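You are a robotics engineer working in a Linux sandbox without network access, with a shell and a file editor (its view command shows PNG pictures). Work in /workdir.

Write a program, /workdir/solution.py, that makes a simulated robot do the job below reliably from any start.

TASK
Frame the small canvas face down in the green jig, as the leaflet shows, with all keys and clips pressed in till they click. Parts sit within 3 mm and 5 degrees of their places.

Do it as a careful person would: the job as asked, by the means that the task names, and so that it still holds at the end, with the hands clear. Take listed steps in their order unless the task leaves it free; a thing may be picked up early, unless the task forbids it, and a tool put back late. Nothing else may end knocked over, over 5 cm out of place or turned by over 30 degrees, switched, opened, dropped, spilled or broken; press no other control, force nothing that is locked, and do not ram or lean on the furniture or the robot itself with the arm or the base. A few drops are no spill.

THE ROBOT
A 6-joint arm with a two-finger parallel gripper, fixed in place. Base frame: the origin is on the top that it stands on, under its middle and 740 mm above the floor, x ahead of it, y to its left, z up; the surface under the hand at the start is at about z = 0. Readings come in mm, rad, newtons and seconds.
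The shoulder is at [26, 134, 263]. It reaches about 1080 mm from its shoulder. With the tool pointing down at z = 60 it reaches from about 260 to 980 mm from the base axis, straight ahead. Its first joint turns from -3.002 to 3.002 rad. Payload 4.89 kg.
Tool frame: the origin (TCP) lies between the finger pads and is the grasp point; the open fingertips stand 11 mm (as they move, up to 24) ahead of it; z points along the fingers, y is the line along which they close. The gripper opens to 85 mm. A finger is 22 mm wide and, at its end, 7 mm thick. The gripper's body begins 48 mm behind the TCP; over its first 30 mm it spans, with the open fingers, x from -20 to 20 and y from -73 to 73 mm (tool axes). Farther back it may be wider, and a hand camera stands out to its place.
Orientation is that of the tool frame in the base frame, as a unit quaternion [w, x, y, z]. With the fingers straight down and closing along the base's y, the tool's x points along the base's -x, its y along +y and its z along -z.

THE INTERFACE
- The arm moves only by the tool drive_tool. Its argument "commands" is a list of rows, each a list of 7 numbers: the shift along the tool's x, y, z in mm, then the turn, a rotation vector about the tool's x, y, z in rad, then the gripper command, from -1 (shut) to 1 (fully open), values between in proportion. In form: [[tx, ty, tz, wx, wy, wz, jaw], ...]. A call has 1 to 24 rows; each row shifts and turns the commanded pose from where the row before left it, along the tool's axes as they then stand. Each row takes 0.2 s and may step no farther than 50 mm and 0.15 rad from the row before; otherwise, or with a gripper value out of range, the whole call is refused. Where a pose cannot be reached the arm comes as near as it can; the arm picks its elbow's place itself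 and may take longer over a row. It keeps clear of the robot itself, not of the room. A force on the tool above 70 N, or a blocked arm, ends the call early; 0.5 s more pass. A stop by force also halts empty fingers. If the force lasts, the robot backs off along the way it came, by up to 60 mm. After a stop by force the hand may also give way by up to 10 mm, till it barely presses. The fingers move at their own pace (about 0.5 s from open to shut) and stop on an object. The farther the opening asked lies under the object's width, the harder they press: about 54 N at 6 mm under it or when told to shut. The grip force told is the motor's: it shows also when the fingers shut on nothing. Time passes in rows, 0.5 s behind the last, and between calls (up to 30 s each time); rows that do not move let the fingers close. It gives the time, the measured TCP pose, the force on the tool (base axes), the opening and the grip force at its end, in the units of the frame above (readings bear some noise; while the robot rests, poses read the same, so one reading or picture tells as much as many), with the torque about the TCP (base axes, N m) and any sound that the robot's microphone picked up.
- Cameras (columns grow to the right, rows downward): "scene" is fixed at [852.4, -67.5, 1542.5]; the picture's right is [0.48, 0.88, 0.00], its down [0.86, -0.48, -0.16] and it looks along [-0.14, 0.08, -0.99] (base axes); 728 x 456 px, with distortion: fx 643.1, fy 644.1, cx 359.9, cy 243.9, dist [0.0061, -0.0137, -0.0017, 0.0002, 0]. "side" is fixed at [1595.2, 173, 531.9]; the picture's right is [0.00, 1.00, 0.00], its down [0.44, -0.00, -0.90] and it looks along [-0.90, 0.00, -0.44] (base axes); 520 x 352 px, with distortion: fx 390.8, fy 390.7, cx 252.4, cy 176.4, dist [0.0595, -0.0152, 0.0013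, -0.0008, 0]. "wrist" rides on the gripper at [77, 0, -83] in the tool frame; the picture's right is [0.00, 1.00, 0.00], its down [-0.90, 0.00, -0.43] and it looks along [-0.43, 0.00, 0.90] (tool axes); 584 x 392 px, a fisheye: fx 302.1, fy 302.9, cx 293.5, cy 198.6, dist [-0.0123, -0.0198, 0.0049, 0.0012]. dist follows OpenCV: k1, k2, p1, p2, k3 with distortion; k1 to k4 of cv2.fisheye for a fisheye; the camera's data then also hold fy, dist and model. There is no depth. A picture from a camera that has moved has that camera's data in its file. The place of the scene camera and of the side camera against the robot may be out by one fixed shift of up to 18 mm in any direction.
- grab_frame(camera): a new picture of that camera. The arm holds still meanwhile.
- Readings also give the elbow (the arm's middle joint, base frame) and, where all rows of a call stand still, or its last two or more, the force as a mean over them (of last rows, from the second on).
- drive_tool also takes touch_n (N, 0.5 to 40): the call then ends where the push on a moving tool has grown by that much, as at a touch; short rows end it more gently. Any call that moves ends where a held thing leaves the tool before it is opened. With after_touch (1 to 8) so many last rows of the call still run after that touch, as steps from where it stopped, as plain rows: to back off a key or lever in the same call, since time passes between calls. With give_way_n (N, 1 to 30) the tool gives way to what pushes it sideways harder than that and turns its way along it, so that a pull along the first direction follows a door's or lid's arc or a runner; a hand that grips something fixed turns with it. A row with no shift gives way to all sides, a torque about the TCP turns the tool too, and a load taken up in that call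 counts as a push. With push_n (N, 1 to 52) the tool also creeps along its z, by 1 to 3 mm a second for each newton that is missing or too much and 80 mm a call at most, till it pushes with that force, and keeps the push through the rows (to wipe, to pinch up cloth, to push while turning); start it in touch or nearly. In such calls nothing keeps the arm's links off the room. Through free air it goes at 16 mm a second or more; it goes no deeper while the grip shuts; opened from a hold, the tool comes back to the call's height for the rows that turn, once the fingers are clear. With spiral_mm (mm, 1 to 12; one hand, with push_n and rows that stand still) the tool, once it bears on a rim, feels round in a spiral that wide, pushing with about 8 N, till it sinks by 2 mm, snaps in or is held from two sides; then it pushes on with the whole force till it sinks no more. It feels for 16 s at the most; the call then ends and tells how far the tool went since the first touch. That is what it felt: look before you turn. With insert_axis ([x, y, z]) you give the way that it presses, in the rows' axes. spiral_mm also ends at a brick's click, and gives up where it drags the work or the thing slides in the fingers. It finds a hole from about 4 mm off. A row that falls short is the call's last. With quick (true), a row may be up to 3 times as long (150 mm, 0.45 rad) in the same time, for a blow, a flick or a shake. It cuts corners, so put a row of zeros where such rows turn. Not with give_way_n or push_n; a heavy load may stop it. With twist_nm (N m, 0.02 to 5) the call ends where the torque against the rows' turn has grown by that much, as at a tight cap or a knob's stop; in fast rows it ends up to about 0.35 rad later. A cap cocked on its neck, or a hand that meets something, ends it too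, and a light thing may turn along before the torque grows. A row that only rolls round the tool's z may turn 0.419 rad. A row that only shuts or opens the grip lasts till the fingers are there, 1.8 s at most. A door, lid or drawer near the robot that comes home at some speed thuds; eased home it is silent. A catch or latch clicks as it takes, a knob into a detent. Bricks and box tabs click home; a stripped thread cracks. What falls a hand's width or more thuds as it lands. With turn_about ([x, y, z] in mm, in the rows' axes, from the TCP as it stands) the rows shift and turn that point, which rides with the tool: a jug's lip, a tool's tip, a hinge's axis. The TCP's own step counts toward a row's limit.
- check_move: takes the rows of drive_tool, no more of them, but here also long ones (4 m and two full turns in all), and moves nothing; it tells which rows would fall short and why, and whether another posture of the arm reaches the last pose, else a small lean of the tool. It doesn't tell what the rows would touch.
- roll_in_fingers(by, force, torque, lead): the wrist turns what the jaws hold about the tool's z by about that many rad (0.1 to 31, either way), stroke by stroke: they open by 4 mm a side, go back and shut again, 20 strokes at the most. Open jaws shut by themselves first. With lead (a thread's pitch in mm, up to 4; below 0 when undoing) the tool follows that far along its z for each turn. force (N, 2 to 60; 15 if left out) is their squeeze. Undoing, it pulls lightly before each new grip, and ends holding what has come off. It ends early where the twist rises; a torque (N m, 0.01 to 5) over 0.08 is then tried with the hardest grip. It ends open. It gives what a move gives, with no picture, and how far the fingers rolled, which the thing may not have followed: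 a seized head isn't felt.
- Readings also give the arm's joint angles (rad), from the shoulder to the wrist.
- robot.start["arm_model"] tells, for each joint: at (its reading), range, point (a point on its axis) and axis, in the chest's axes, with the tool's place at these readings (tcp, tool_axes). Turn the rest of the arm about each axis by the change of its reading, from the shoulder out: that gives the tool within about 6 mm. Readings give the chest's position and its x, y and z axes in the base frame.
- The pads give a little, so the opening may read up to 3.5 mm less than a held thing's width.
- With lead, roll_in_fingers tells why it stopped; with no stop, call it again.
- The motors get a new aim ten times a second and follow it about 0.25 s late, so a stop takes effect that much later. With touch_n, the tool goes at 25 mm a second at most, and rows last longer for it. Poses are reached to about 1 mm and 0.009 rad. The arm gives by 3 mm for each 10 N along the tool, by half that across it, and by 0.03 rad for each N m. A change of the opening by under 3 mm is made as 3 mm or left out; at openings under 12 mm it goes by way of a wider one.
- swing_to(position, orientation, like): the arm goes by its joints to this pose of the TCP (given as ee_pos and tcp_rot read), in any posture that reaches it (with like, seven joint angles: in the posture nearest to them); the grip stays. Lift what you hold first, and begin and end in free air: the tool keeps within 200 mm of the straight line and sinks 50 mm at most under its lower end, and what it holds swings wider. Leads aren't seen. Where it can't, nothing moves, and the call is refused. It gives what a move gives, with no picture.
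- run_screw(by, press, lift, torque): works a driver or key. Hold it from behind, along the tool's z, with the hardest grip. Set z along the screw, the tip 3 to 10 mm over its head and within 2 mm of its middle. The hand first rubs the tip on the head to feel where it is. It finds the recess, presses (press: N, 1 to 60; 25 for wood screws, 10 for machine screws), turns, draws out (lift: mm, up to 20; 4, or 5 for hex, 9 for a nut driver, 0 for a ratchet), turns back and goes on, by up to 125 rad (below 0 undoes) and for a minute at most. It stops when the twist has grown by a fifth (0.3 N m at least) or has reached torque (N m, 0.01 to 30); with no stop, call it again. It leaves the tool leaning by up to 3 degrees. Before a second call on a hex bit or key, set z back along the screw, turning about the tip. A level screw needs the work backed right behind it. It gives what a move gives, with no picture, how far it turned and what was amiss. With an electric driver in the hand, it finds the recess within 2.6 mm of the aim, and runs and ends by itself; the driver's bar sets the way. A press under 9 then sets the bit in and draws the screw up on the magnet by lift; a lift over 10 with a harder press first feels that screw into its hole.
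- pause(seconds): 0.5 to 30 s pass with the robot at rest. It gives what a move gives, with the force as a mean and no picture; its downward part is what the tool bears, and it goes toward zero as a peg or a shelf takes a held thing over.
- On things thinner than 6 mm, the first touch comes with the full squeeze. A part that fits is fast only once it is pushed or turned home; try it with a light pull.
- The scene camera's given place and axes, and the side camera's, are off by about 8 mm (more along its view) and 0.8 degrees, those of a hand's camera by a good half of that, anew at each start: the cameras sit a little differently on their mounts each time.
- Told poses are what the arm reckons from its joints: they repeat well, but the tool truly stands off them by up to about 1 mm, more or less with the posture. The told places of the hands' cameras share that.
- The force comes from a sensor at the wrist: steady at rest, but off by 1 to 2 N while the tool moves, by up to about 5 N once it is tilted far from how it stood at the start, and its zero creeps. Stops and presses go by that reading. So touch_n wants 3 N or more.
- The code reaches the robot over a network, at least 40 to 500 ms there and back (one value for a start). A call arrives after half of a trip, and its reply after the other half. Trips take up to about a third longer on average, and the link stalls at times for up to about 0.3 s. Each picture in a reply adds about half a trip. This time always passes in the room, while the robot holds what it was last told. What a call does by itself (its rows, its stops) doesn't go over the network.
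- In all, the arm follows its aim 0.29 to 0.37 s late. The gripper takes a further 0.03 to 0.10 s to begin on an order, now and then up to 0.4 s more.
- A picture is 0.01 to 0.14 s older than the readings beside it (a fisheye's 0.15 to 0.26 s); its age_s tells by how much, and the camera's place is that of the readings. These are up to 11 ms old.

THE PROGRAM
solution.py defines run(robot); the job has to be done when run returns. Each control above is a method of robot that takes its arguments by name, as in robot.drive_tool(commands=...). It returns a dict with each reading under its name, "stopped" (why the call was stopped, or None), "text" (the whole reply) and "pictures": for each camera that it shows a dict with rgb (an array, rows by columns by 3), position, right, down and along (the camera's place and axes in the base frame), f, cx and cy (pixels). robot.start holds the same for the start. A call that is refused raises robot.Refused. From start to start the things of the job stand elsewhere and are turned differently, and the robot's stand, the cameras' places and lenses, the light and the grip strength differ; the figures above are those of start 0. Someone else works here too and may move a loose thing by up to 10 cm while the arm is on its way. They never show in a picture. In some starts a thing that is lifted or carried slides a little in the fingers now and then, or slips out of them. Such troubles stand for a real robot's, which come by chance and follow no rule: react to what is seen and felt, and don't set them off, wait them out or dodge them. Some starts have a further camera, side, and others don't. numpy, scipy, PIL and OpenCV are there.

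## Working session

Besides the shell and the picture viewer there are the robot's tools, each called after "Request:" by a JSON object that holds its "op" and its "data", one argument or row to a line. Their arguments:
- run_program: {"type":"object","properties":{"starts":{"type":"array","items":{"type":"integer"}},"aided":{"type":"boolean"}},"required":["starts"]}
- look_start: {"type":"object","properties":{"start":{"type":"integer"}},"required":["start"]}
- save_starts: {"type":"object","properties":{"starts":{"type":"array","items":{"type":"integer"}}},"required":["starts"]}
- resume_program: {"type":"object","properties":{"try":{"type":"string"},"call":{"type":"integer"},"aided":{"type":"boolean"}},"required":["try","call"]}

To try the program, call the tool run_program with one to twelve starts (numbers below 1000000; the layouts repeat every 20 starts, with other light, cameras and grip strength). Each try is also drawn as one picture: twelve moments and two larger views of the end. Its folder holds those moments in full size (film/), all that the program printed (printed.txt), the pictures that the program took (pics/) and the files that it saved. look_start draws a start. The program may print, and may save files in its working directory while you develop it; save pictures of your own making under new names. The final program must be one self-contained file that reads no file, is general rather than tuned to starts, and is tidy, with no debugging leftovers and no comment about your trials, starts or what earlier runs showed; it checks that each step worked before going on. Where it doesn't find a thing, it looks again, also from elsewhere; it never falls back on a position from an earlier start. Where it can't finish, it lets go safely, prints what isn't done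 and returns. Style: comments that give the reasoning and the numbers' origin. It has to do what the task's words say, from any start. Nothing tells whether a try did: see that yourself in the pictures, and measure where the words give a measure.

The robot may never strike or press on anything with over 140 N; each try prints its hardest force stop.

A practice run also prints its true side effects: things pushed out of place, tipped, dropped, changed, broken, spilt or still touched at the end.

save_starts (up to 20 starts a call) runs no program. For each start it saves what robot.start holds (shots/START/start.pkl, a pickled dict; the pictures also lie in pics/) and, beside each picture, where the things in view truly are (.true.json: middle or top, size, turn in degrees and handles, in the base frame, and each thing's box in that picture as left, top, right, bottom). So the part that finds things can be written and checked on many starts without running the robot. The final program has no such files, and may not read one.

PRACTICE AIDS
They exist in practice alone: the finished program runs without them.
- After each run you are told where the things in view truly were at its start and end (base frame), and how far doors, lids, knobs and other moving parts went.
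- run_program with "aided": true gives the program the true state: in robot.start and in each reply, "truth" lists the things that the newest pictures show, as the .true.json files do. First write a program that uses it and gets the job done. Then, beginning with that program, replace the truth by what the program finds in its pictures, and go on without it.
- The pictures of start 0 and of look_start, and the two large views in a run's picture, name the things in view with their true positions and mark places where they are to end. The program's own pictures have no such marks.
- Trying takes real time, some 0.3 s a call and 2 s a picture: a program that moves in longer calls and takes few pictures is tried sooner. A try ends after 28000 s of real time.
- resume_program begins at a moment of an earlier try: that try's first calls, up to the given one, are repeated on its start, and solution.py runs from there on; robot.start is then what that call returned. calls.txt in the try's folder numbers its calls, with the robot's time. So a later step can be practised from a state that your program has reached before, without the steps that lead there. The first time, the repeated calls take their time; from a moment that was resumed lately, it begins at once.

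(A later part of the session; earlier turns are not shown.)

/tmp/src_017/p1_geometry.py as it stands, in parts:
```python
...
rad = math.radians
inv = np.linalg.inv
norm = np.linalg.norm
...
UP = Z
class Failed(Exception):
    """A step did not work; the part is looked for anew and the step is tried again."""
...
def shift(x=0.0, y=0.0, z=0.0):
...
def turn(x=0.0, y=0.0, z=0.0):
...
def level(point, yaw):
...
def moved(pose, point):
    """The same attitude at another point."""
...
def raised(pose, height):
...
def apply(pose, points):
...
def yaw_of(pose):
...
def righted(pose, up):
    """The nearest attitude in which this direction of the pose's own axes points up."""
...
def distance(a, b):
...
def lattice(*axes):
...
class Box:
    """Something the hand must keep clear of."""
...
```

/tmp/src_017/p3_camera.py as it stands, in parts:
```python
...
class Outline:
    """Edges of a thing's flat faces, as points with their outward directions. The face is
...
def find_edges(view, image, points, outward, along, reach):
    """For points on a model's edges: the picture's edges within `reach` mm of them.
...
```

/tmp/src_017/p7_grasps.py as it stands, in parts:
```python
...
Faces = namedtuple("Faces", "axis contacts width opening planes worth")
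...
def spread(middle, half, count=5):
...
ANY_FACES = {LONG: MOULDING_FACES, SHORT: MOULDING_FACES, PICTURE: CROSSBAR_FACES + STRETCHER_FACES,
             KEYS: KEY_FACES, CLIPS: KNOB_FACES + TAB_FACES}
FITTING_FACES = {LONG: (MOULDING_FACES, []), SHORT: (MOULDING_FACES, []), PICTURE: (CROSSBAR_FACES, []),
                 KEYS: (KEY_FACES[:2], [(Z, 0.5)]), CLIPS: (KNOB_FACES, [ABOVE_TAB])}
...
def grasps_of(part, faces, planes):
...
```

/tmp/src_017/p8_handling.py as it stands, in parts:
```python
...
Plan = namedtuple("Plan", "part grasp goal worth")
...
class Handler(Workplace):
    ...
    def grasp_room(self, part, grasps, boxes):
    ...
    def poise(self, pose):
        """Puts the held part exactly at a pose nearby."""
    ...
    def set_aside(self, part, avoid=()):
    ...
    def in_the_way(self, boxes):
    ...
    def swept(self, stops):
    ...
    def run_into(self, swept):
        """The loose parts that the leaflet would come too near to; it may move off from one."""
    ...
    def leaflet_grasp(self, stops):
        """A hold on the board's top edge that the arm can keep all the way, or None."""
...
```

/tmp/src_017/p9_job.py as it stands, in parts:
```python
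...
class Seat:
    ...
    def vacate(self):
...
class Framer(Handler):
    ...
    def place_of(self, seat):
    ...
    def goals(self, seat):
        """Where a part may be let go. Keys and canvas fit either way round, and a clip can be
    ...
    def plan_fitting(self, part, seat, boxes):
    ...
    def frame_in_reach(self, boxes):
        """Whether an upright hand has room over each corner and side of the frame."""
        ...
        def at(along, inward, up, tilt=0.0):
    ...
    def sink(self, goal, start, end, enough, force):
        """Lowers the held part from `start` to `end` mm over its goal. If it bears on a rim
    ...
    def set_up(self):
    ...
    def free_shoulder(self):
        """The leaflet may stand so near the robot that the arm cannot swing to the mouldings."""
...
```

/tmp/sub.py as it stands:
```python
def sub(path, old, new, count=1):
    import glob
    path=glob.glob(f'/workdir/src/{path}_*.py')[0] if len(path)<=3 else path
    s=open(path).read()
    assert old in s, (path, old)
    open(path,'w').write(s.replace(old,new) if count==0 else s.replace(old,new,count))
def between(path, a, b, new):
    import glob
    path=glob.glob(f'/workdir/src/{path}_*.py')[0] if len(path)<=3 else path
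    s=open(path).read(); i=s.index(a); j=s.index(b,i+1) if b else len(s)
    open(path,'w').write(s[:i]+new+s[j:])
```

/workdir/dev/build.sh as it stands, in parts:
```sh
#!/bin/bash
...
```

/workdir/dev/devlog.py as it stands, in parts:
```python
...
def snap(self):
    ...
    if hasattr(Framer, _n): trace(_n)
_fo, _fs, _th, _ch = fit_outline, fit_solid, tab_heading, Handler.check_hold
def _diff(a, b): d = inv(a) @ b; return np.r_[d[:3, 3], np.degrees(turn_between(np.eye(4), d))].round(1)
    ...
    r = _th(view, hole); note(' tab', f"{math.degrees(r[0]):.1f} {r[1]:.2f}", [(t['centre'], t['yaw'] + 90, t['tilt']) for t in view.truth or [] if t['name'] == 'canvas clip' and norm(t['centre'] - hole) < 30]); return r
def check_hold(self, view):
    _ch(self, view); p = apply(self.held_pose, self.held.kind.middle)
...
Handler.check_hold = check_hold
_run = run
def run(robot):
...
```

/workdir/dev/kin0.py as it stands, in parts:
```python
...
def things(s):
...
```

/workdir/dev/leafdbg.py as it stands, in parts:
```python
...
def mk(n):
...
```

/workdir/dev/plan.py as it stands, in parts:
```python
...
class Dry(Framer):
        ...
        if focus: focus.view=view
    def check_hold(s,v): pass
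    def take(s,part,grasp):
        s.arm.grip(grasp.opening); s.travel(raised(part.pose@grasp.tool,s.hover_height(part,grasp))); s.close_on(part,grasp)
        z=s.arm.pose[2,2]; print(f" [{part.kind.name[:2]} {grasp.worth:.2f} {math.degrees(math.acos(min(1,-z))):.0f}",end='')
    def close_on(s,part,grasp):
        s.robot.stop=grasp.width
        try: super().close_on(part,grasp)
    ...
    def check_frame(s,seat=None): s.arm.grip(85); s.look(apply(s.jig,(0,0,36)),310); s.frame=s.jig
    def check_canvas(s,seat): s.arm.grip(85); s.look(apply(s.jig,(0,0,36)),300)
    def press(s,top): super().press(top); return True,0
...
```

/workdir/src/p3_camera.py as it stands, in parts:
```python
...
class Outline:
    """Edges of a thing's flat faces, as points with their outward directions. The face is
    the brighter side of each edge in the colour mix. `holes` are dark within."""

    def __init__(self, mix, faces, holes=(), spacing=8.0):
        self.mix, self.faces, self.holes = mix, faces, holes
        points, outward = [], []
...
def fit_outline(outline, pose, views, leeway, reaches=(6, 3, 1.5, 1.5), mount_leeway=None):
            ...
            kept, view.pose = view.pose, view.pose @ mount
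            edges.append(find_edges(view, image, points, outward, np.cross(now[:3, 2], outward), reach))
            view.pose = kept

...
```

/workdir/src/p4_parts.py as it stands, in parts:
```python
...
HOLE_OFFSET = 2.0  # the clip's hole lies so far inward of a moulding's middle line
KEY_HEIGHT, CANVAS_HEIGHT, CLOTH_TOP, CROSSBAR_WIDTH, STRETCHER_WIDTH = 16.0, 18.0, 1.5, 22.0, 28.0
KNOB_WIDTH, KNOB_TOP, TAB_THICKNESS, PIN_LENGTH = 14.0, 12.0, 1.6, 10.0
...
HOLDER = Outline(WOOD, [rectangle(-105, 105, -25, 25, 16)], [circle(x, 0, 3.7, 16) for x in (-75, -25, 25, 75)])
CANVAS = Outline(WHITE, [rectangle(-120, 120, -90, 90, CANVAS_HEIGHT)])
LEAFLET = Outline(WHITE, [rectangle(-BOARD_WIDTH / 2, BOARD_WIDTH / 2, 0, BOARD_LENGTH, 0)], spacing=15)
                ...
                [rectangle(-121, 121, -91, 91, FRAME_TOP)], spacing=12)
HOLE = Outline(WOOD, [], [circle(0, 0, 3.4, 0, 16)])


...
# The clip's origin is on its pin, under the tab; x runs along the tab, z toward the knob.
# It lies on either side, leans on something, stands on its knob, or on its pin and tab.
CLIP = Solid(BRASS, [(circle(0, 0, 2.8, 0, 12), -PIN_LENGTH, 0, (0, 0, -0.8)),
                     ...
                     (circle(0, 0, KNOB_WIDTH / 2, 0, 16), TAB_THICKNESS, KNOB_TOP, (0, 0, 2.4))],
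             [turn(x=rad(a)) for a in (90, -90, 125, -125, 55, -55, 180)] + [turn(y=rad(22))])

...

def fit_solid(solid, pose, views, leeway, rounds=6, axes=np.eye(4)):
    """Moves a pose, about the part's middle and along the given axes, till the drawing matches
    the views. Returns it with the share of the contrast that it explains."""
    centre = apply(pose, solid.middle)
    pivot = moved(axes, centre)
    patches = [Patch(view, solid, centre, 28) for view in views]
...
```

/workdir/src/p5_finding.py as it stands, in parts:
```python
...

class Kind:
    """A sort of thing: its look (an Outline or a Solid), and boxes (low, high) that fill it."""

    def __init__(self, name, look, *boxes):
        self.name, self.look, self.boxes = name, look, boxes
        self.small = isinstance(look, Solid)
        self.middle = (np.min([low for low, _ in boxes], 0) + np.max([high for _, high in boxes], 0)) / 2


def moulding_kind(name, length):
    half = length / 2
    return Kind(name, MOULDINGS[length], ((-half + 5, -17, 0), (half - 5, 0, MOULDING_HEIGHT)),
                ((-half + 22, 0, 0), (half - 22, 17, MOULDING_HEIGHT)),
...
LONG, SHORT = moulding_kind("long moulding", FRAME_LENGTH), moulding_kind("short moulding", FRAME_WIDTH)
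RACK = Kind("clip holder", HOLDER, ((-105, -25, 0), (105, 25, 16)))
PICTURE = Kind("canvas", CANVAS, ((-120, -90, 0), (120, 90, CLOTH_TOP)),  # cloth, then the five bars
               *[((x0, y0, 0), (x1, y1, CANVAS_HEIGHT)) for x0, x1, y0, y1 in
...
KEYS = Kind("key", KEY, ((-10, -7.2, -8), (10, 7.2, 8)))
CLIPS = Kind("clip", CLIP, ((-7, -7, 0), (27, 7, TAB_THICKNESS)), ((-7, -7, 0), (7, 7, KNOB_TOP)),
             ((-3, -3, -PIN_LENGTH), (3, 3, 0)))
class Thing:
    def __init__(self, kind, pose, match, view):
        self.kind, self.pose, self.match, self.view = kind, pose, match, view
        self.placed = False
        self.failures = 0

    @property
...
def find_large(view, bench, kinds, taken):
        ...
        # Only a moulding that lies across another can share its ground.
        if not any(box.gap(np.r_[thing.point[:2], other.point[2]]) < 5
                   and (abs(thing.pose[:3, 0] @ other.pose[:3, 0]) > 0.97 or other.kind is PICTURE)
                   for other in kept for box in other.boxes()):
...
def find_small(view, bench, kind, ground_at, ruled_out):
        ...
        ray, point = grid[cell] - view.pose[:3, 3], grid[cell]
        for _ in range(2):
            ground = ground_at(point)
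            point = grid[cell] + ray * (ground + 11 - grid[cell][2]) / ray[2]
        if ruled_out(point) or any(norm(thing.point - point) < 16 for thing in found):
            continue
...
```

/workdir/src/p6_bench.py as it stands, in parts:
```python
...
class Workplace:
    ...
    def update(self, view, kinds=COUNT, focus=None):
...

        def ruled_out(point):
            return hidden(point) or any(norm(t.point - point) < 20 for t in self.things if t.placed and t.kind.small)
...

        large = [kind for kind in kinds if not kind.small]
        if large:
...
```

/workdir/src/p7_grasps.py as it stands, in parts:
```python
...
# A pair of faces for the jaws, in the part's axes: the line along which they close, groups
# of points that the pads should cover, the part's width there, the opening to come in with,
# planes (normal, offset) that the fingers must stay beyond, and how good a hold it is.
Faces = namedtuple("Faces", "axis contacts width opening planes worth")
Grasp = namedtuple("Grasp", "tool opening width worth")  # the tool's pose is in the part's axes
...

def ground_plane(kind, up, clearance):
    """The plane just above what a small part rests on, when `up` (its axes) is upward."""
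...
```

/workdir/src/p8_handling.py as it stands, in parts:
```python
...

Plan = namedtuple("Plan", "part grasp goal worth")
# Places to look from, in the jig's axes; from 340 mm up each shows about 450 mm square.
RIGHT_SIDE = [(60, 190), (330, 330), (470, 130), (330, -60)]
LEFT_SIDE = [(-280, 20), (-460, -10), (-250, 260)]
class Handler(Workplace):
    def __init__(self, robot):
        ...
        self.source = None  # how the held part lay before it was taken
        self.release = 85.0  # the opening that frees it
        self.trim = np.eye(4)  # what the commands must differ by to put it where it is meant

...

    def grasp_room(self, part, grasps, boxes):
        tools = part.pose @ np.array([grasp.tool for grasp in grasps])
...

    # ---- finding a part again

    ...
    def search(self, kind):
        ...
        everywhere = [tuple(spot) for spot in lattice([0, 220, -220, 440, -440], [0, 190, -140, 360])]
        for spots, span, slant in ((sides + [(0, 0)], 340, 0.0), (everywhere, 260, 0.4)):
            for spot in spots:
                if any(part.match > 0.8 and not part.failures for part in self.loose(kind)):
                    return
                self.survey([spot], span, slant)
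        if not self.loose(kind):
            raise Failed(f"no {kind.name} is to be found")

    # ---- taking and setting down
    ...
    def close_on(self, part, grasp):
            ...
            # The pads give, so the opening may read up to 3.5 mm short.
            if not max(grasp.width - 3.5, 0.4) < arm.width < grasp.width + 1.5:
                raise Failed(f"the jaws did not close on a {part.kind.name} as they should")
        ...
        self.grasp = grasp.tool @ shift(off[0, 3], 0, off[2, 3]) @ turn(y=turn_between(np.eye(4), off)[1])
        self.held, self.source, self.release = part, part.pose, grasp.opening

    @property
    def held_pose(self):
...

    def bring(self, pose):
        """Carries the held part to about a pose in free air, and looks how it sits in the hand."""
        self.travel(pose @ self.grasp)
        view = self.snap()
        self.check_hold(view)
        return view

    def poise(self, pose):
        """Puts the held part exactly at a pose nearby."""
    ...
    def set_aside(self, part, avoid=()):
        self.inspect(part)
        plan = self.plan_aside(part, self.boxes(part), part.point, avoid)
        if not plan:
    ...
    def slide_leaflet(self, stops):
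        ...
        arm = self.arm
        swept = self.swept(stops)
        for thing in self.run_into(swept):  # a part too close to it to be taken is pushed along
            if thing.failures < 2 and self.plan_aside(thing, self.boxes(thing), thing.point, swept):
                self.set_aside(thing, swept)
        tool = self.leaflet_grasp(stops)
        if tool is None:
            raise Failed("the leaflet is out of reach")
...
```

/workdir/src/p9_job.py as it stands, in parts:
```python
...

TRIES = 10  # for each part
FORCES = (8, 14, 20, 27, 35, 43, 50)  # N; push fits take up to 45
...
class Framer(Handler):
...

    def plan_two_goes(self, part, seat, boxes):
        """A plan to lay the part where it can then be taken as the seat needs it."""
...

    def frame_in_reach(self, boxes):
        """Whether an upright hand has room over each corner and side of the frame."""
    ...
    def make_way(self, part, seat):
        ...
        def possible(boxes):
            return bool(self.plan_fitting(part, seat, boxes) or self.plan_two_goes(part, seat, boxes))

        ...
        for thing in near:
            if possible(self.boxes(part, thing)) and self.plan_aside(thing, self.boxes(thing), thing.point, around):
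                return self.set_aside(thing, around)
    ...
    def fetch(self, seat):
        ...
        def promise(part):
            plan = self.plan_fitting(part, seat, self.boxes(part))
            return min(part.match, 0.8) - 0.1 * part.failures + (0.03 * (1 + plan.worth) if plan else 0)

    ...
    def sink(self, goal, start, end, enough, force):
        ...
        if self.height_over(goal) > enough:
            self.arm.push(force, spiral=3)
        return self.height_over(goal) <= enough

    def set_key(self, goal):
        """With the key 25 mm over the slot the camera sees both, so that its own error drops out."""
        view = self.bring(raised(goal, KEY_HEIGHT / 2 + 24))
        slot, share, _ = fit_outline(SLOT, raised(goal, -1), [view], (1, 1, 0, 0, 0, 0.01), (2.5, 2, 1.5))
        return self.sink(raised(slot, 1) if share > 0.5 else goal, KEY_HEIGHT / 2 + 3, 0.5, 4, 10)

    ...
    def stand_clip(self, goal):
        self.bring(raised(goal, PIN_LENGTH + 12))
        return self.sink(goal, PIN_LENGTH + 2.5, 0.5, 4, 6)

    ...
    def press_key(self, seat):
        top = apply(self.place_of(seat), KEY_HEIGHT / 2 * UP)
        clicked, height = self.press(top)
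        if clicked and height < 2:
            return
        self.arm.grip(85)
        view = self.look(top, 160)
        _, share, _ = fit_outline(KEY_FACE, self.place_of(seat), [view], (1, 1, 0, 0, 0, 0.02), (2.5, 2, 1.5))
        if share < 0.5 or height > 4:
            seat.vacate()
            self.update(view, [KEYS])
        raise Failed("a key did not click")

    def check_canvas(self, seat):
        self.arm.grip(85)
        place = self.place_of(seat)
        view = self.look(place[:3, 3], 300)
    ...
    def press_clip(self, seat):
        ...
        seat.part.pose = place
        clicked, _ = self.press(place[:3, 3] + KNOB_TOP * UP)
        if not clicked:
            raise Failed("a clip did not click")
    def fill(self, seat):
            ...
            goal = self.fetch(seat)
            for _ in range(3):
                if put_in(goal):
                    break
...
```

View /workdir/view/a.jpg

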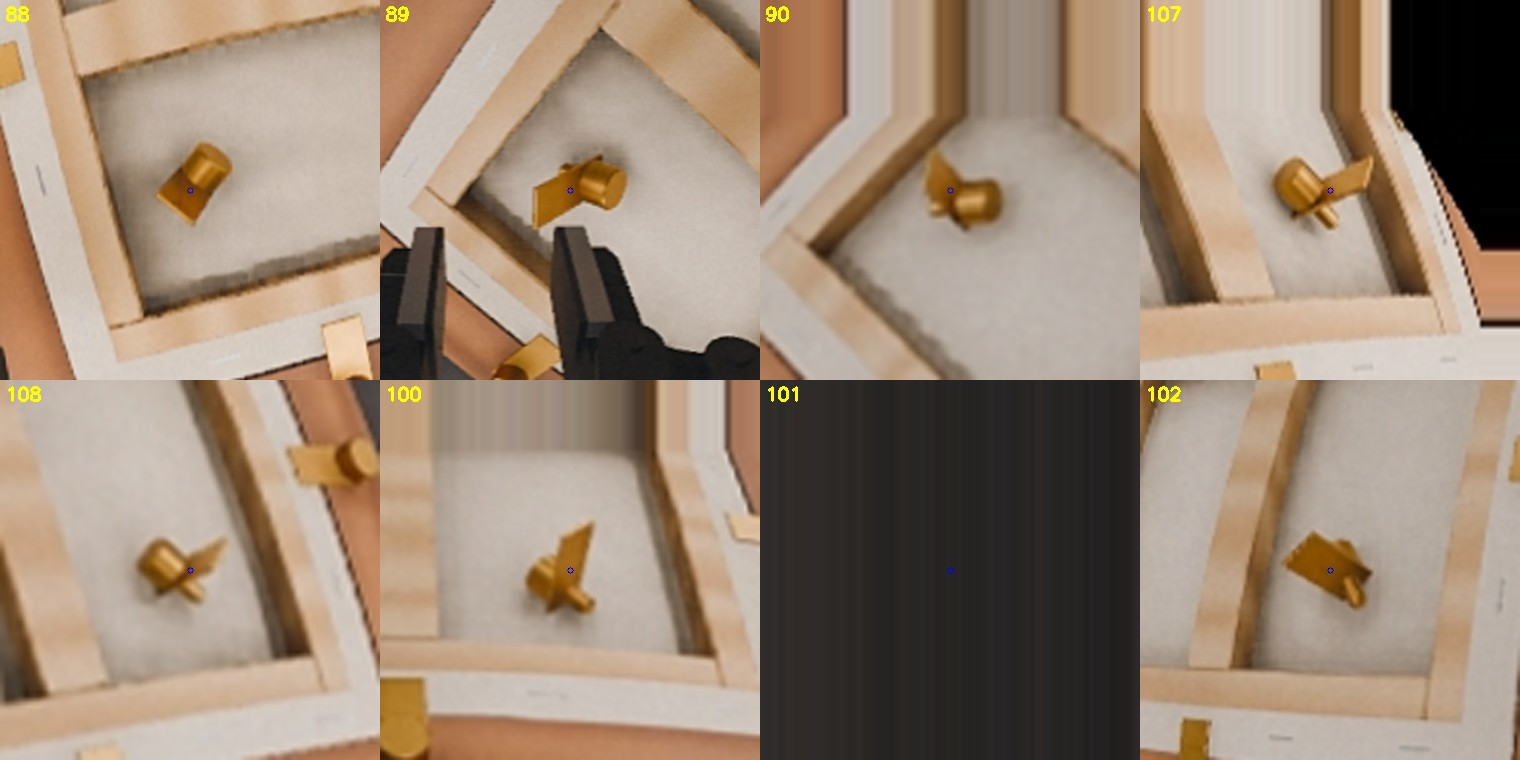

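```bash
cd /workdir; export OMP_NUM_THREADS=1 OPENBLAS_NUM_THREADS=1; cat > /tmp/e2.py <<'E'
exec(open('/tmp/sub.py').read())
sub('p4','18.0, 1.5, 22.0','18.0, 3.0, 22.0')
sub('p4','''HOLE = Outline(WOOD, [], [circle(0, 0, 3.4, 0, 16)])
''','')
sub('p4','''CANVAS = Outline(WHITE, [rectangle(-120, 120, -90, 90, CANVAS_HEIGHT)])''','''CANVAS = Outline(WHITE, [rectangle(-120, 120, -90, 90, CANVAS_HEIGHT)], pale_sides=True)''')
sub('p4','''# It lies on either side, leans on something, stands on its knob, or on its pin and tab.''','''# It lies on either side, leans on something or stands on its knob; it rests on its pin and
# either end of the tab, or on its knob with the tab straight up.''')
sub('p4','''+ [turn(y=rad(22))])''','''+ [turn(y=rad(a)) for a in (22, -66, -90)])''')
sub('p4','''def fit_solid(solid, pose, views, leeway, rounds=6, axes=np.eye(4)):
    """Moves a pose, about the part's middle and along the given axes, till the drawing matches
    the views. Returns it with the share of the contrast that it explains."""
    centre = apply(pose, solid.middle)
    pivot = moved(axes, centre)''','''def fit_solid(solid, pose, views, leeway, rounds=6):
    """Moves a pose, about the part's middle and along the base axes, till the drawing matches
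    the views. Returns it with the share of the contrast that it explains."""
    centre = apply(pose, solid.middle)
    pivot = shift(*centre)''')
sub('p3','''the brighter side of each edge in the colour mix. `holes` are dark within."""

    def __init__(self, mix, faces, holes=(), spacing=8.0):
        self.mix, self.faces, self.holes = mix, faces, holes''','''the brighter side of each edge in the colour mix. `holes` are dark within. With
    `pale_sides` an edge does not show where the side below it is in view."""

    def __init__(self, mix, faces, holes=(), spacing=8.0, pale_sides=False):
        self.mix, self.faces, self.holes, self.pale_sides = mix, faces, holes, pale_sides''')
sub('p3','''            edges.append(find_edges(view, image, points, outward, np.cross(now[:3, 2], outward), reach))
''','''            places, normal, seen, found = find_edges(view, image, points, outward, np.cross(now[:3, 2], outward), reach)
            if outline.pale_sides:
                seen &= np.sum((view.pose[:3, 3] - points) * outward, 1) < 0
            edges.append((places, normal, seen, found & seen))
''')
# kinds
between('p5','class Kind:','def moulding_kind','''class Kind:
    """A sort of thing: its look (an Outline or a Solid), the least distance between the middles
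    of two of them, and boxes (low, high) that fill it."""

    def __init__(self, name, look, apart, *boxes):
        self.name, self.look, self.apart, self.boxes = name, look, apart, boxes
        self.small = isinstance(look, Solid)
        self.middle = (np.min([low for low, _ in boxes], 0) + np.max([high for _, high in boxes], 0)) / 2


''')
sub('p5','Kind(name, MOULDINGS[length], ((','Kind(name, MOULDINGS[length], 28, ((')
sub('p5','HOLDER, ((','HOLDER, 45, ((')
sub('p5','CANVAS, ((','CANVAS, 150, ((')
sub('p5','KEY, ((','KEY, 16, ((')
sub('p5','CLIP, ((','CLIP, 16, ((')
sub('p5','''        self.placed = False
''','''        self.placed = False
        self.sure = False  # seen whole and from above
''')
sub('p5','''        if not any(box.gap(np.r_[thing.point[:2], other.point[2]]) < 5
''','''        if not any(box.gap(np.r_[thing.point[:2], other.pose[2, 3] + 2]) < 5
''')
between('p6','''        def ruled_out(point):''','''        large = [kind''','''        def ruled_out(kind, point):
            sight = (point - view.pose[:3, 3]) / norm(point - view.pose[:3, 3])
            return hidden(point) or any(norm(np.cross(thing.point - point, sight)) < 17
                                        for thing in self.things if thing.placed and thing.kind is kind)

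        def merge(found, sorts):
            for new in found:
                new.sure = well_seen(new)
            for old in sorted((thing for kind in sorts for thing in self.loose(kind)), key=lambda t: t is not focus):
                same = [new for new in found if new.kind is old.kind and norm(new.point - old.point) < old.kind.apart]
                if same:
                    new = same[0]
                    found.remove(new)
                    if new.sure or old is focus or new.match > old.match and not old.sure:
                        old.pose, old.match, old.sure, old.view = new.pose, new.match, new.sure, view
                elif well_seen(old):
                    self.things.remove(old)
            self.things += found
            for kind in sorts:  # with all of a kind accounted for, poor matches are something else
                if sum(t.kind is kind and (t.placed or t.sure and t.match > 0.88) for t in self.things) >= COUNT[kind]:
                    self.things = [t for t in self.things if t not in self.loose(kind) or t.match > 0.88 or t is focus]

''')
sub('p5','if ruled_out(point) or','if ruled_out(kind, point) or')
# rough holds
sub('p7','''# of points that the pads should cover, the part's width there, the opening to come in with,
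# planes''','''# of points that the pads should cover, the part's width there (0 if it is not known), the
# opening to come in with, planes''')
sub('p7','''planes (normal, offset) that the fingers must stay beyond, and how good a hold it is.''','''planes (normal, offset) that the fingers must stay beyond, and
# how good a hold it is.''')
sub('p7','''def ground_plane(''','''def rough_faces(part):
    """The jaws across a small part from any side. It turns as they shut, so such a hold only
    serves to take it out of a corner."""
    if not part.kind.small:
        return []
    core = lattice(*[spread(0, 5, 3)] * 3) + (6.8 * Z if part.kind is CLIPS else 0)
    faces = []
    for yaw in np.radians(range(0, 180, 15)):
        axis = apply(turn(z=yaw), X) @ part.pose[:3, :3]
        low, high = np.percentile(part.kind.look.corners @ axis, [0, 100])
        contacts = core + np.outer((low + high) / 2 - core @ axis, axis)
        faces.append(Faces(axis, [contacts], 0, 4 * math.ceil((high - low + 7) / 4), [], 0.5))
    return faces


def ground_plane(''')
between('p8','    def grasp_room(','    # ---- finding a part again','''    def hold_room(self, poses, grasps, boxes):
        """The room for the arm with each hold (columns) on a part at each pose (rows), and above it."""
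        tools = np.asarray(poses)[:, None] @ np.array([grasp.tool for grasp in grasps]).reshape(-1, 4, 4)
        openings, gap = np.array([grasp.opening for grasp in grasps]), np.zeros(tools.shape[:2])
        for opening in set(openings):
            these = tools[:, openings == opening].reshape(-1, 4, 4)
            gaps = np.minimum(self.room(these, opening, boxes), self.room(raised(these, 45), opening, boxes, 4))
            gap[:, openings == opening] = gaps.reshape(len(tools), -1)
        return gap

    def reachable(self, part, grasps, boxes):
        """The holds with room for the arm where the part lies, best first; room adds to their worth."""
        gaps = self.hold_room([part.pose], grasps, boxes)[0]
        grasps = [g._replace(worth=g.worth + 0.06 * min(gap, 5)) for g, gap in zip(grasps, gaps) if gap > LEAST_ROOM]
        return sorted(grasps, key=lambda grasp: -grasp.worth)

    def can_take(self, part, boxes, rough=True):
        return any(self.reachable(part, grasps_of(part, faces, []), boxes)
                   for faces in [ANY_FACES[part.kind]] + [rough_faces(part)] * rough)

    def plan(self, part, grasps, goals, boxes):
        """The best of the reachable holds that also has room at one of the goals, which are
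        listed in order of liking. Little rolling of the wrist is liked too. None if there is none."""
        for first in range(0, len(grasps) if len(goals) else 0, 12):
            some = grasps[first:first + 12]
            room = self.hold_room(goals, some, boxes)
            if room.max() > LEAST_ROOM:
                tools = np.array([part.pose, *goals])[:, None] @ np.array([grasp.tool for grasp in some])
                roll = posture(tools.reshape(-1, 4, 4))[0][:, 5].reshape(tools.shape[:2])
                worth = 0.02 * (np.minimum(room, 8) - 8 - np.abs(roll[1:] - roll[0])) + [grasp.worth for grasp in some]
                worth = np.where(room > LEAST_ROOM, worth - np.linspace(0, 0.2, len(goals))[:, None], -np.inf)
                row, column = np.unravel_index(worth.argmax(), worth.shape)
                return Plan(part, some[column], goals[row], worth.max())
        return None

    def free_spots(self, part, attitude, near, boxes):
        """Poses on the bare bench, nearest first, where the part can be taken from any side."""
        points = apply(self.jig, at_height(lattice(np.arange(-540, 541, 20), np.arange(-160, 421, 20)), 0))
        reach = norm((points - SHOULDER)[:, :2], axis=1)
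        clear = np.min([box.gap(points + 8 * UP) for box in boxes], 0)
        spots, poses = [], []
        for point in sorted(points[(reach > 370) & (reach < 840) & (clear > 42)], key=lambda point: norm(point - near)):
            bearing = math.atan2(*(point - SHOULDER)[1::-1])
            if (any(norm(point - spot) < 55 for spot in spots) or
                    self.room([hand_pose(point + 30 * UP, bearing + yaw) for yaw in (-1.6, 0, 1.6)], 32, boxes).min() < 0):
                continue
            turned = [turn(z=rad(yaw)) @ attitude for yaw in (0, 30, -30, 60, -60, 90, -90, 135, -135, 180)]
            if part.kind.small:
                here = [part.kind.look.resting(pose, point) for pose in turned]
            else:
                here = [pose for pose in (level(point, yaw_of(pose)) for pose in turned)
                        if np.all(np.abs(apply(inv(self.jig), part.points(pose))[:, :2] - BENCH_MIDDLE) < BENCH_HALF - 20)
                        and all(box.gap(part.points(pose)).min() > 20 for box in boxes)]
            spots += [point] * bool(here)
            poses += here
            if len(spots) >= 10:
                break
        return poses

    def plan_aside(self, part, boxes, avoid=(), pick=list):
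        """A plan to lay a part on one of the free spots that `pick` leaves. A key is stood
        upright on the way and a clip laid on its side, where a hold allows that."""
        up = part.pose[2, :3]
        ways = [(new_up, ANY_FACES[part.kind]) for new_up in HANDY_WAYS_UP[part.kind] if new_up @ up > -0.5]
        ways.sort(key=lambda way: -way[0] @ up)
        ways += [(up, ANY_FACES[part.kind] + rough_faces(part))] * part.kind.small
        for new_up, faces in ways:
            planes = [ground_plane(part.kind, new_up, 0.9)] if part.kind.small else []
            grasps = self.reachable(part, grasps_of(part, faces, planes), boxes)
            spots = self.free_spots(part, righted(part.pose, new_up), part.point, boxes + list(avoid)) if grasps else []
            plan = spots and self.plan(part, grasps, pick(spots), boxes)
            if plan:
                return plan
        return None

''')
sub('p8','''Plan = namedtuple("Plan", "part grasp goal worth")
''','''Plan = namedtuple("Plan", "part grasp goal worth")
LEAST_ROOM = 0.3  # the holds and the links' balls bring their own margins
''')
sub('p7','''

def rough_faces''','''HANDY_WAYS_UP = {LONG: [Z], SHORT: [Z], PICTURE: [Z], KEYS: [Z, -Z], CLIPS: [Y, -Y]}


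def rough_faces''')
between('p8','''        for spots, span, slant in ((sides''','''        if not self.loose(kind):''','''        for spots, span, slant in ((sides + [(0, 0)], 340, 0.0), (everywhere, 260, 0.4)):
            for spot in spots:
                likely = [part for part in self.loose(kind) if part.match > 0.8]
                missing = COUNT[kind] - len(likely) - sum(thing.placed and thing.kind is kind for thing in self.things)
                if likely and (missing <= 0 or min(part.failures for part in likely) < 1):
                    return
                self.survey([spot], span, slant)
''')
sub('p8','''            if not max(grasp.width - 3.5, 0.4) < arm.width < grasp.width + 1.5:''','''            if not max(grasp.width - 3.5, 0.4) < arm.width < (grasp.width + 1.5 if grasp.width else grasp.opening - 2):''')
sub('p8','''        self.held, self.source, self.release = part, part.pose, grasp.opening
''','''        self.held, self.source, self.release = part, part.pose, grasp.opening
        self.held_width = arm.width if grasp.width else None
''')
sub('p8','''        self.release = 85.0  # the opening that frees it
''','''        self.held_width = None  # what the jaws read on it, where it lies square in them
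        self.release = 85.0  # the opening that frees it
''')
between('p8','    def check_hold(','    def poise(','''    def feel_hold(self):
        if self.arm.width < 0.8 or self.held_width and abs(self.arm.width - self.held_width) > 1.5:
            self.held_width = None
            raise Failed(f"a {self.held.kind.name} has slipped in the fingers")

    def bring(self, pose):
        """Carries the held part to about a pose in free air. A large part may have slid or turned
        in the plane of the pads, so it is looked at. Of a small one the camera sees too little
        to tell; there the feel of putting it in has to do."""
        self.travel(pose @ self.grasp)
        self.feel_hold()
        if not self.held.kind.small:
            closing = np.abs(self.grasp[:3, 1])
            leeway = np.r_[np.interp(closing, [0, 1], [2.5, 0.2]), np.interp(closing, [0, 1], [0.003, 0.06])]
            pose, share, _ = fit_outline(self.held.kind.look, self.held_pose, [self.snap()], leeway, (6, 4, 2, 1.5))
            if share > 0.6:
                self.grasp = inv(pose) @ self.arm.pose

''')
sub('p8','''self.plan_aside(part, self.boxes(part), part.point, avoid)''','''self.plan_aside(part, self.boxes(part), avoid)''')
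between('p8','''        swept = self.swept(stops)
        for thing in self.run_into''','''        tool = self.leaflet_grasp(stops)
        if tool is None''','''        swept, after = self.swept(stops), leaflet_boxes(stops[-1], 8)
        # Parts that it would run into or hem in go first; one that cannot be taken is pushed along.
        hemmed = [thing for thing in self.in_the_way([Box(stops[-1], (-300, -80, 0), (300, 260, 50))]) if thing.kind.small
                  and not self.can_take(thing, self.boxes(thing, leaflet=False) + after, rough=False)]
        for thing in dict.fromkeys(self.run_into(swept) + hemmed):
            if thing.failures < 2 and thing.kind is not RACK and self.plan_aside(thing, self.boxes(thing), swept + after):
                self.set_aside(thing, swept + after)
''')
between('p9','    def plan_two_goes(','    def frame_in_reach(','''    def seat_holds(self, pose, seat, boxes):
        """The holds that a part lying this way up offers and that have room at the seat."""
        grasps = grasps_of(Thing(seat.kind, pose, 1.0, None), *FITTING_FACES[seat.kind])
        return [g for g, gap in zip(grasps, self.hold_room(self.goals(seat), grasps, boxes).max(0)) if gap > LEAST_ROOM]

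    def plan_two_goes(self, part, seat, boxes):
        """A plan to lay the part where it can then be taken as the seat needs it, even if it
        comes to lie a little askew. Failing that, any open spot is a step forward."""
        def handy(spots):
            holds = self.seat_holds(spots[0], seat, boxes)
            turned = [[moved(turn(z=angle) @ spot, spot[:3, 3]) for spot in spots] for angle in (-0.12, 0.12)]
            room = np.min([self.hold_room(poses, holds, boxes).max(1, initial=0) for poses in turned], 0)
            return [spot for spot, gap in zip(spots, room) if gap > LEAST_ROOM]

        plan = self.plan_aside(part, boxes, pick=handy)
        if plan or not self.seat_is_open(part, seat, boxes):
            return plan
        return self.plan_aside(part, boxes, pick=lambda spots: [s for s in spots if distance(s, part.pose) > 50])

    def seat_is_open(self, part, seat, boxes):
        return bool(self.seat_holds(righted(part.pose, HANDY_WAYS_UP[part.kind][0]), seat, boxes))

''')
sub('p9','''            return bool(self.plan_fitting(part, seat, boxes) or self.plan_two_goes(part, seat, boxes))''','''            return self.can_take(part, boxes) and self.seat_is_open(part, seat, boxes)''')
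sub('p9','self.plan_aside(thing, self.boxes(thing), thing.point, around)','self.plan_aside(thing, self.boxes(thing), around)')
sub('p9','''return min(part.match, 0.8) - 0.1 * part.failures +''','''return min(part.match, 0.8) + 0.02 * part.sure - 0.1 * part.failures +''')
sub('p9','''            self.arm.push(force, spiral=3)
''','''            self.arm.push(force, spiral=4)
        self.feel_hold()
''')
sub('p9','''        view = self.bring(raised(goal, KEY_HEIGHT / 2 + 24))
        slot, share, _ = fit_outline(SLOT, raised(goal, -1), [view],''','''        self.bring(raised(goal, KEY_HEIGHT / 2 + 24))
        slot, share, _ = fit_outline(SLOT, raised(goal, -1), [self.snap()],''')
sub('p9','KEY_HEIGHT / 2 + 3, 0.5, 4, 10)','KEY_HEIGHT / 2 + 6, 0.5, 4, 10)')
sub('p9','''        self.bring(raised(goal, PIN_LENGTH + 12))
        return self.sink(goal, PIN_LENGTH + 2.5, 0.5, 4, 6)''','''        self.bring(raised(goal, PIN_LENGTH + 14))
        return self.sink(goal, PIN_LENGTH + 5, 0.5, 4, 6)''')
between('p9','''        clicked, height = self.press(top)''','''    def check_canvas''','''        clicked, height = self.press(top)
        if clicked and height < 2:
            return
        self.arm.grip(85)
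        view = self.look(top, 160)
        _, share, _ = fit_outline(KEY_FACE, self.place_of(seat), [view], (1, 1, 0, 0, 0, 0.02), (2.5, 2, 1.5))
        if share < 0.5 or height > 4:
            seat.vacate()
            self.update(view, [KEYS])
            raise Failed("a key is not in its slot")
        if height > 0.3:  # flush after the hardest push, it has clicked before or unheard
            raise Failed("a key did not click")

''')
sub('p9','''        clicked, _ = self.press(place[:3, 3] + KNOB_TOP * UP)
        if not clicked:''','''        clicked, height = self.press(place[:3, 3] + KNOB_TOP * UP)
        if not clicked and not -2 < height < 0:  # before the click it stands a millimetre higher''')
sub('p9','''            for _ in range(3):
                if put_in(goal):''','''            for _ in range(2):
                if put_in(goal):''')
sub('p9','TRIES = 10 ','TRIES = 12 ')
# dev
sub('/workdir/dev/devlog.py','_fo, _fs, _th, _ch = fit_outline, fit_solid, tab_heading, Handler.check_hold','_fo, _fs, _th, _ch = fit_outline, fit_solid, tab_heading, Handler.bring')
between('/workdir/dev/devlog.py','def check_hold(','_run = run','''def bring(self, pose):
    _ch(self, pose); p = apply(self.held_pose, self.held.kind.middle)
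    if 'truth' not in self.robot.start: return
    if self.held.kind.small: self.snap()
    for t in self.truth or []:
        if norm(t['centre'] - p) < 20: note(' held: truth - est', (t['centre'] - p).round(1), 'yaw', t['yaw'], round(math.degrees(yaw_of(self.held_pose)), 1), 'tilt', t['tilt'])
Handler.bring = bring
''')
sub('/workdir/dev/plan.py',"    def check_hold(s,v): pass\n","    def bring(s,pose): s.travel(pose@s.grasp)\n    def feel_hold(s): pass\n")
sub('/workdir/dev/plan.py',"s.robot.stop=grasp.width","s.robot.stop=grasp.width or 15")
sub('/workdir/dev/plan.py',"{grasp.worth:.2f} ","{'R' if not grasp.width else ''}{grasp.worth:.2f} ")
E
python3 /tmp/e2.py; dev/build.sh; time python3 dev/plan.py
```

```text
built
== 0 cpu 43 robot 839 calls 387: LEAF [([-57.0, 248.0], 3), ([-50.0, 245.0], -6)] [cl 1.21 0 aside [221. 268.] [341. 330.] [lo 1.22 0 [lo 1.12 0 [sh 1.22 0 [sh 0.94 15 [ke 0.95 0 [ke 0.95 0 [ke 0.95 0 LEAF [([-50.0, 245.0], -6), ([70.0, 260.0], 0)] [cl 1.19 0 aside [341. 330.] [361. 270.] [ke R0.42 45 aside [527. 231.] [340. 100.] [ke 0.92 0 [ca 0.73 15 [cl 0.77 15 turn [cl 0.77 15 turn [cl 0.77 15 turn [cl 1.30 0 aside [186. 206.] [196. 209.] [cl 0.77 15 LEAF [([70.0, 260.0], 0), ([-57.0, 248.0], 3)]
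== 1 cpu 15 robot 720 calls 350: [lo 1.22 0 [lo 1.04 0 [sh 1.22 0 [sh 1.22 0 [ke 0.95 0 [ke 0.95 0 [ke 0.86 0 LEAF [([0.0, 272.0], 0), ([30.0, 272.0], 0)] [ke 0.53 45 aside [525. 201.] [380. 260.] [ke 0.92 0 [ca 1.22 0 [cl 0.77 15 turn [cl 0.73 15 turn [cl 0.71 15 turn [cl 0.40 45 aside [555.  39.] [304. -69.] [cl 0.77 15 LEAF [([30.0, 272.0], 0), ([0.0, 272.0], 0)]
== 2 cpu 30 robot 826 calls 387: LEAF [([-75.0, 214.0], 10), ([-5.0, 245.0], -6)] [cl 1.30 0 aside [223. 264.] [329. 255.] [lo 1.22 0 [lo 0.94 15 [sh 1.22 0 [sh 1.04 0 [ke 0.95 0 [ke 0.95 0 [ke 0.95 0 [ke 0.83 0 [ca 0.75 15 [cl 0.77 15 turn [cl 0.86 15 aside [323. 352.] [328. 266.] [cl 0.77 15 turn LEAF [([-5.0, 245.0], -6), ([40.0, 245.0], -6)] [cl R0.46 30 aside [512. 229.] [410. 262.] [cl 0.77 15 turn [cl 1.21 0 aside [205. 161.] [232.  95.] [cl 0.77 15 LEAF [([40.0, 245.0], -6), ([-75.0, 214.0], 10)]
== 3 cpu 24 robot 860 calls 402: LEAF [([-48.0, 224.0], 3), ([-65.0, 230.0], -6)] [lo 1.22 0 [lo 0.94 15 [sh 1.22 0 [sh 1.04 0 [ke 0.95 0 [ke 0.74 0 [ke R0.77 0 aside [ 66. 165.] [200. 200.] [ke 0.92 0 LEAF [([-65.0, 230.0], -6), ([-50.0, 245.0], -6)] [cl R0.25 30 aside [169. 315.] [233. 233.] [ke R0.46 45 aside [540. 151.] [380. 260.] [ke 0.92 0 [ca 1.22 0 [cl 0.77 15 turn [cl 1.30 0 aside [233. 233.] [233. 247.] [cl 0.77 15 turn [cl 0.94 0 aside [388. 332.] [313. 327.] [cl 0.77 15 turn [cl 0.65 30 aside [547.  22.] [370.  60.] [cl 0.77 15 LEAF [([-50.0, 245.0], -6), ([-48.0, 224.0], 3)]
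== 4 cpu 26 robot 810 calls 379: LEAF [([-86.0, 249.0], -4), ([-50.0, 245.0], -6)] [cl R0.49 30 aside [186. 332.] [236. 249.] [lo 1.22 0 [lo 1.04 0 [sh 1.22 0 [sh 0.94 15 [ke 0.95 0 [ke 0.54 45 aside [431.  86.] [260.  80.] [ke 0.92 0 LEAF [([-50.0, 245.0], -6), ([-5.0, 245.0], -6)] [ke 0.84 45 aside [512. 102.] [380. 260.] [ke 0.92 0 [ke 1.22 30 aside [263. 395.] [340. 300.] [ke 0.76 0 [ca 0.96 0 [cl 0.77 15 turn [cl 0.77 15 turn [cl 0.77 15 turn [cl 0.77 15 LEAF [([-5.0, 245.0], -6), ([-86.0, 249.0], -4)]
== 5 cpu 19 robot 743 calls 359: [lo 1.22 0 [lo 1.22 0 [sh 1.22 0 [sh 0.94 15 [ke 0.95 0 [ke 0.95 0 [ke 0.89 0 [ke 0.64 15 [ca 0.95 0 [cl 0.77 15 turn [cl 1.21 0 aside [230. 242.] [192. 226.] [cl 0.77 15 turn [cl R0.73 0 aside [274. 310.] [345. 311.] [cl 0.77 15 turn LEAF [([0.0, 272.0], 0), ([40.0, 275.0], 0)] [cl R0.42 45 aside [522. 239.] [389. 256.] [cl 0.77 15 LEAF [([40.0, 275.0], 0), ([0.0, 272.0], 0)]
== 6 cpu 20 robot 641 calls 324: [lo 1.04 0 [lo 1.04 0 [sh 1.22 0 [sh 1.22 0 [ke 0.95 0 [ke 0.95 0 [ke 0.95 0 [ke 0.95 0 [ca 1.04 0 aside [416. -85.] [400. 320.] [ca 1.19 0 [cl 0.77 15 turn [cl 0.77 15 turn [cl 0.77 15 turn [cl R0.15 45 aside [465. 105.] [370.  37.] [cl 0.74 15
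== 7 cpu 23 robot 603 calls 298: [lo 1.22 0 [lo 1.22 0 [sh 1.22 0 [sh 1.04 0 [ke 0.95 0 [ke 0.95 0 [ke 0.53 15 [ke R0.35 30 aside [432. 136.] [380. 120.] [ke 0.79 0 [ca 1.04 0 aside [409. -55.] [360. -60.] [ca 1.03 0 [cl 0.77 15 turn [cl 0.77 15 turn [cl 0.68 15 turntrying again: a clip cannot be taken where it lies
trying again: a clip cannot be taken where it lies
FAILED a clip cannot be taken where it lies

== 8 cpu 35 robot 846 calls 387: LEAF [([-87.0, 209.0], 4), ([-12.0, 224.0], 4)] [ke 1.73 0 aside [168. 216.] [260. 260.] [lo 1.22 0 [lo 1.22 0 [sh 1.22 0 [sh 0.94 15 [ke 0.92 0 [ke 0.78 0 [ke 0.50 15 LEAF [([-12.0, 224.0], 4), ([10.0, 245.0], -6)] [ke 1.12 45 aside [517. 132.] [340. 100.] [ke 0.92 0 [ca 0.49 15 [cl 0.77 15 turn [cl 0.77 15 turn [cl 0.86 15 aside [270. 327.] [333. 268.] [cl 0.77 15 turn [cl 1.10 0 aside [377. 320.] [334.  92.] [cl 0.77 15 LEAF [([10.0, 245.0], -6), ([-87.0, 209.0], 4)]
== 9 cpu 23 robot 773 calls 374: [lo 1.22 0 [lo 1.20 0 [sh 1.22 0 [sh 1.22 0 [ke 0.95 0 LEAF [([-59.0, 241.0], 7), ([-50.0, 260.0], 0)] [cl R0.73 0 aside [-29. 173.] [  9. 204.] [ke 0.95 0 [ke 0.50 15 [ke R0.47 45 aside [465.  55.] [300.  60.] [ke 0.92 0 [ca 1.04 0 aside [ 372. -119.] [-300.  -80.] [ca 1.19 0 [cl 0.77 15 turn [cl 0.77 15 turn [cl 0.77 15 turn [cl 0.86 15 aside [274. 372.] [273. 347.] [cl 0.77 15 LEAF [([-50.0, 260.0], 0), ([-59.0, 241.0], 7)]
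== 10 cpu 9 robot 698 calls 331: [lo 1.22 0 [lo 0.81 15 [sh 1.04 0 [sh 0.94 15 [ke 0.95 0 [ke 0.95 0 [ke 0.95 0 [ke 0.95 0 [ca 1.22 0 [cl 0.77 15 turn [cl 0.77 15 turn [cl 0.65 30 aside [546. 120.] [369. 105.] [cl 0.77 15 turn [cl 0.86 15 aside [461. 248.] [390. 259.] [cl 0.77 15
== 12 cpu 12 robot 731 calls 363: [lo 1.22 0 [lo 0.94 15 [sh 1.22 0 [sh 1.22 0 [ke 0.95 0 [ke 0.95 0 [ke 0.95 0 [ke 0.75 0 [ca 1.06 0 [cl 0.77 15 turn [cl 1.21 0 aside [ 35. 224.] [ 36. 209.] [cl 0.77 15 turn LEAF [([11.0, 262.0], 1), ([25.0, 275.0], 0)] [cl 0.44 45 aside [496. 296.] [388. 286.] [cl 0.77 15 turn [cl 0.74 0 aside [177.  75.] [231.  77.] [cl 0.77 15 turn LEAF [([25.0, 275.0], 0), ([11.0, 262.0], 1)]
== 13 cpu 30 robot 816 calls 384: [lo 1.22 0 [lo 1.22 0 [sh 1.22 0 [sh 1.22 0 [ke 0.95 0 [ke 0.83 0 LEAF [([-0.0, 218.0], 1), ([-5.0, 245.0], -6)] [cl R0.47 0 aside [121. 165.] [350. 259.] [ke R0.31 45 aside [532.   6.] [-40. 200.] [ke 0.92 0 [ke 1.12 45 aside [496.  97.] [-40. 200.] [ke 0.92 0 [ca 1.22 0 [cl 0.77 15 turn [cl 0.77 15 turn [cl 1.21 0 aside [417. 362.] [347. 267.] [cl 0.77 15 turn [cl 1.19 0 aside [164. 162.] [233.  93.] [cl 0.77 15 LEAF [([-5.0, 245.0], -6), ([-0.0, 218.0], 1)]
== 14 cpu 10 robot 695 calls 331: [lo 1.22 0 [lo 1.11 0 [sh 1.22 0 [sh 1.04 0 [ke 0.95 0 [ke 0.95 0 [ke 0.83 0 [ke 0.83 0 [ca 0.73 15 [cl 0.77 15 turn [cl 0.77 15 turn [cl 1.30 0 aside [293.  88.] [278.  90.] [cl 0.77 15 turn [cl 1.30 0 aside [352. 254.] [312. 266.] [cl 0.77 15
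== 15 cpu 31 robot 878 calls 406: LEAF [([-65.0, 260.0], 0), ([-35.0, 260.0], 0)] [lo 1.22 0 [lo 1.22 0 [sh 1.22 0 [sh 1.22 0 [ke 0.95 0 [ke 0.83 0 LEAF [([-35.0, 260.0], 0), ([-20.0, 260.0], 0)] [ke 0.56 15 LEAF [([-20.0, 260.0], 0), ([10.0, 245.0], -6)] [cl 0.86 15 aside [311. 333.] [360. 270.] [ke 0.94 45 aside [528. 130.] [340. 100.] [ke 0.92 0 [ca 1.22 0 [cl 0.77 15 turn [cl 1.21 0 aside [153. 180.] [245.  91.] [cl 0.77 15 turn [cl 1.30 0 aside [360. 270.] [365. 271.] [cl 0.77 15 turn [cl 1.21 0 aside [ 73. 212.] [-11. 205.] [cl 0.77 15 LEAF [([10.0, 245.0], -6), ([-65.0, 260.0], 0)]
== 16 cpu 22 robot 722 calls 351: [lo 1.22 0 [lo 1.04 0 [sh 1.22 0 [sh 1.04 0 [ke 0.95 0 [ke 0.95 0 LEAF [([6.0, 262.0], 0), ([51.0, 262.0], 0)] [cl 1.30 0 aside [275. 301.] [323. 271.] [ke 0.53 15 [ke 0.98 45 aside [535. 218.] [420. 260.] [ke 0.92 0 [ca 1.22 0 [cl 1.25 22 [cl 0.77 15 turn [cl 0.77 15 turn [cl 1.30 0 aside [323. 271.] [383. 271.] [cl 0.77 15 LEAF [([51.0, 262.0], 0), ([6.0, 262.0], 0)]
== 17 cpu 54 robot 894 calls 415: LEAF [([-50.0, 244.0], -3), ([-50.0, 245.0], -6)] [lo 1.22 0 [lo 0.81 15 [sh 1.22 0 [sh 1.04 0 [ke 0.95 0 [ke 0.83 0 LEAF [([-50.0, 245.0], -6), ([-5.0, 245.0], -6)] [ke 0.94 58 aside [505. 132.] [340. 100.] [ke 0.92 0 LEAF [([-5.0, 245.0], -6), ([55.0, 245.0], -6)] [cl 1.30 0 aside [275. 258.] [372. 253.] [ke R0.40 45 aside [562. 123.] [340. 100.] [ke 0.92 0 [ca 0.96 0 [cl 0.77 15 turn [cl 1.21 0 aside [440.  79.] [349.  83.] [cl 0.77 15 turn [cl 1.30 0 aside [372. 253.] [332.  93.] [cl 0.77 15 turn [cl 1.30 0 aside [436. 267.] [331.  95.] [cl 0.77 15 LEAF [([55.0, 245.0], -6), ([-50.0, 244.0], -3)]
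== 18 cpu 51 robot 61 calls 19: LEAF [([-45.0, 213.0], 2), ([-5.0, 245.0], -6)]trying again: no clear way
 LEAF [([-45.0, 213.0], 2), ([-5.0, 245.0], -6)]trying again: no clear way
 LEAF [([-45.0, 213.0], 2), ([-5.0, 245.0], -6)]trying again: no clear way
 LEAF [([-45.0, 213.0], 2), ([-5.0, 245.0], -6)]trying again: no clear way
FAILED no clear way

== 19 cpu 7 robot 660 calls 317: [lo 1.22 0 [lo 1.04 0 [sh 1.22 0 [sh 0.94 15 [ke 0.95 0 [ke 0.95 0 [ke 0.88 0 [ke 0.68 0 [ca 0.73 15 [cl 0.77 15 turn [cl 0.77 15 turn [cl 0.77 15 turn [cl 1.30 0 aside [ 228. -100.] [250. -97.] [cl 0.77 15
real	4m6.755s
user	7m22.393s
sys	0m3.994s
```

```bash
cd /workdir; export OMP_NUM_THREADS=1 OPENBLAS_NUM_THREADS=1; cat > /tmp/d5.py <<'E'
exec(open('dev/why.py').read().rsplit("if __name__",1)[0])
f=failed(7); part=f.loose(CLIPS)[0]; J=inv(f.jig)
print(apply(J,part.point),(J@part.pose)[:3,:3],'reach',norm((part.point-SHOULDER)[:2])); print([(t.kind.name,apply(J,t.point).round()) for t in f.things if not t.placed])
for nm,faces in (('any',ANY_FACES[CLIPS]),('rough',rough_faces(part))):
    G=grasps_of(part,faces,[]); 
    print(nm,len(G),[ (f.hold_room([part.pose],G,b)[0].max(initial=-99).round(1)) for b in (f.boxes(part),f.boxes(part,leaflet=False),f.fixtures())])
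f=mk(18); f.set_up()
import traceback
try: f.free_shoulder()
except Failed: traceback.print_exc()
E
python3 /tmp/d5.py 2>&1 | grep -v "^    "
```

```text
Traceback (most recent call last):
  File "/tmp/d5.py", line 9, in <module>
  File "/workdir/src/p9_job.py", line 321, in free_shoulder
  File "/workdir/src/p8_handling.py", line 351, in shift_leaflet
  File "<string>", line 34, in slide_leaflet
  File "/workdir/src/p8_handling.py", line 362, in slide_leaflet
  File "/workdir/src/p8_handling.py", line 229, in set_aside
  File "<string>", line 14, in take
  File "/workdir/src/p6_bench.py", line 142, in travel
Failed: no clear way
[344.01 177.92  12.04] [[ 0.26  0.55 -0.79]
 [ 0.97 -0.15  0.21]
 [ 0.   -0.82 -0.57]] reach 751.4134861081708
[('clip', array([344., 178.,  12.])), ('clip holder', array([348., 192.,   8.]))]
any 12 [np.float64(-5.2), np.float64(-5.2), np.float64(50.0)]
rough 1082 [np.float64(-1.7), np.float64(-1.7), np.float64(50.0)]
 LEAF [([-45.0, 213.0], 2), ([-5.0, 245.0], -6)]
```

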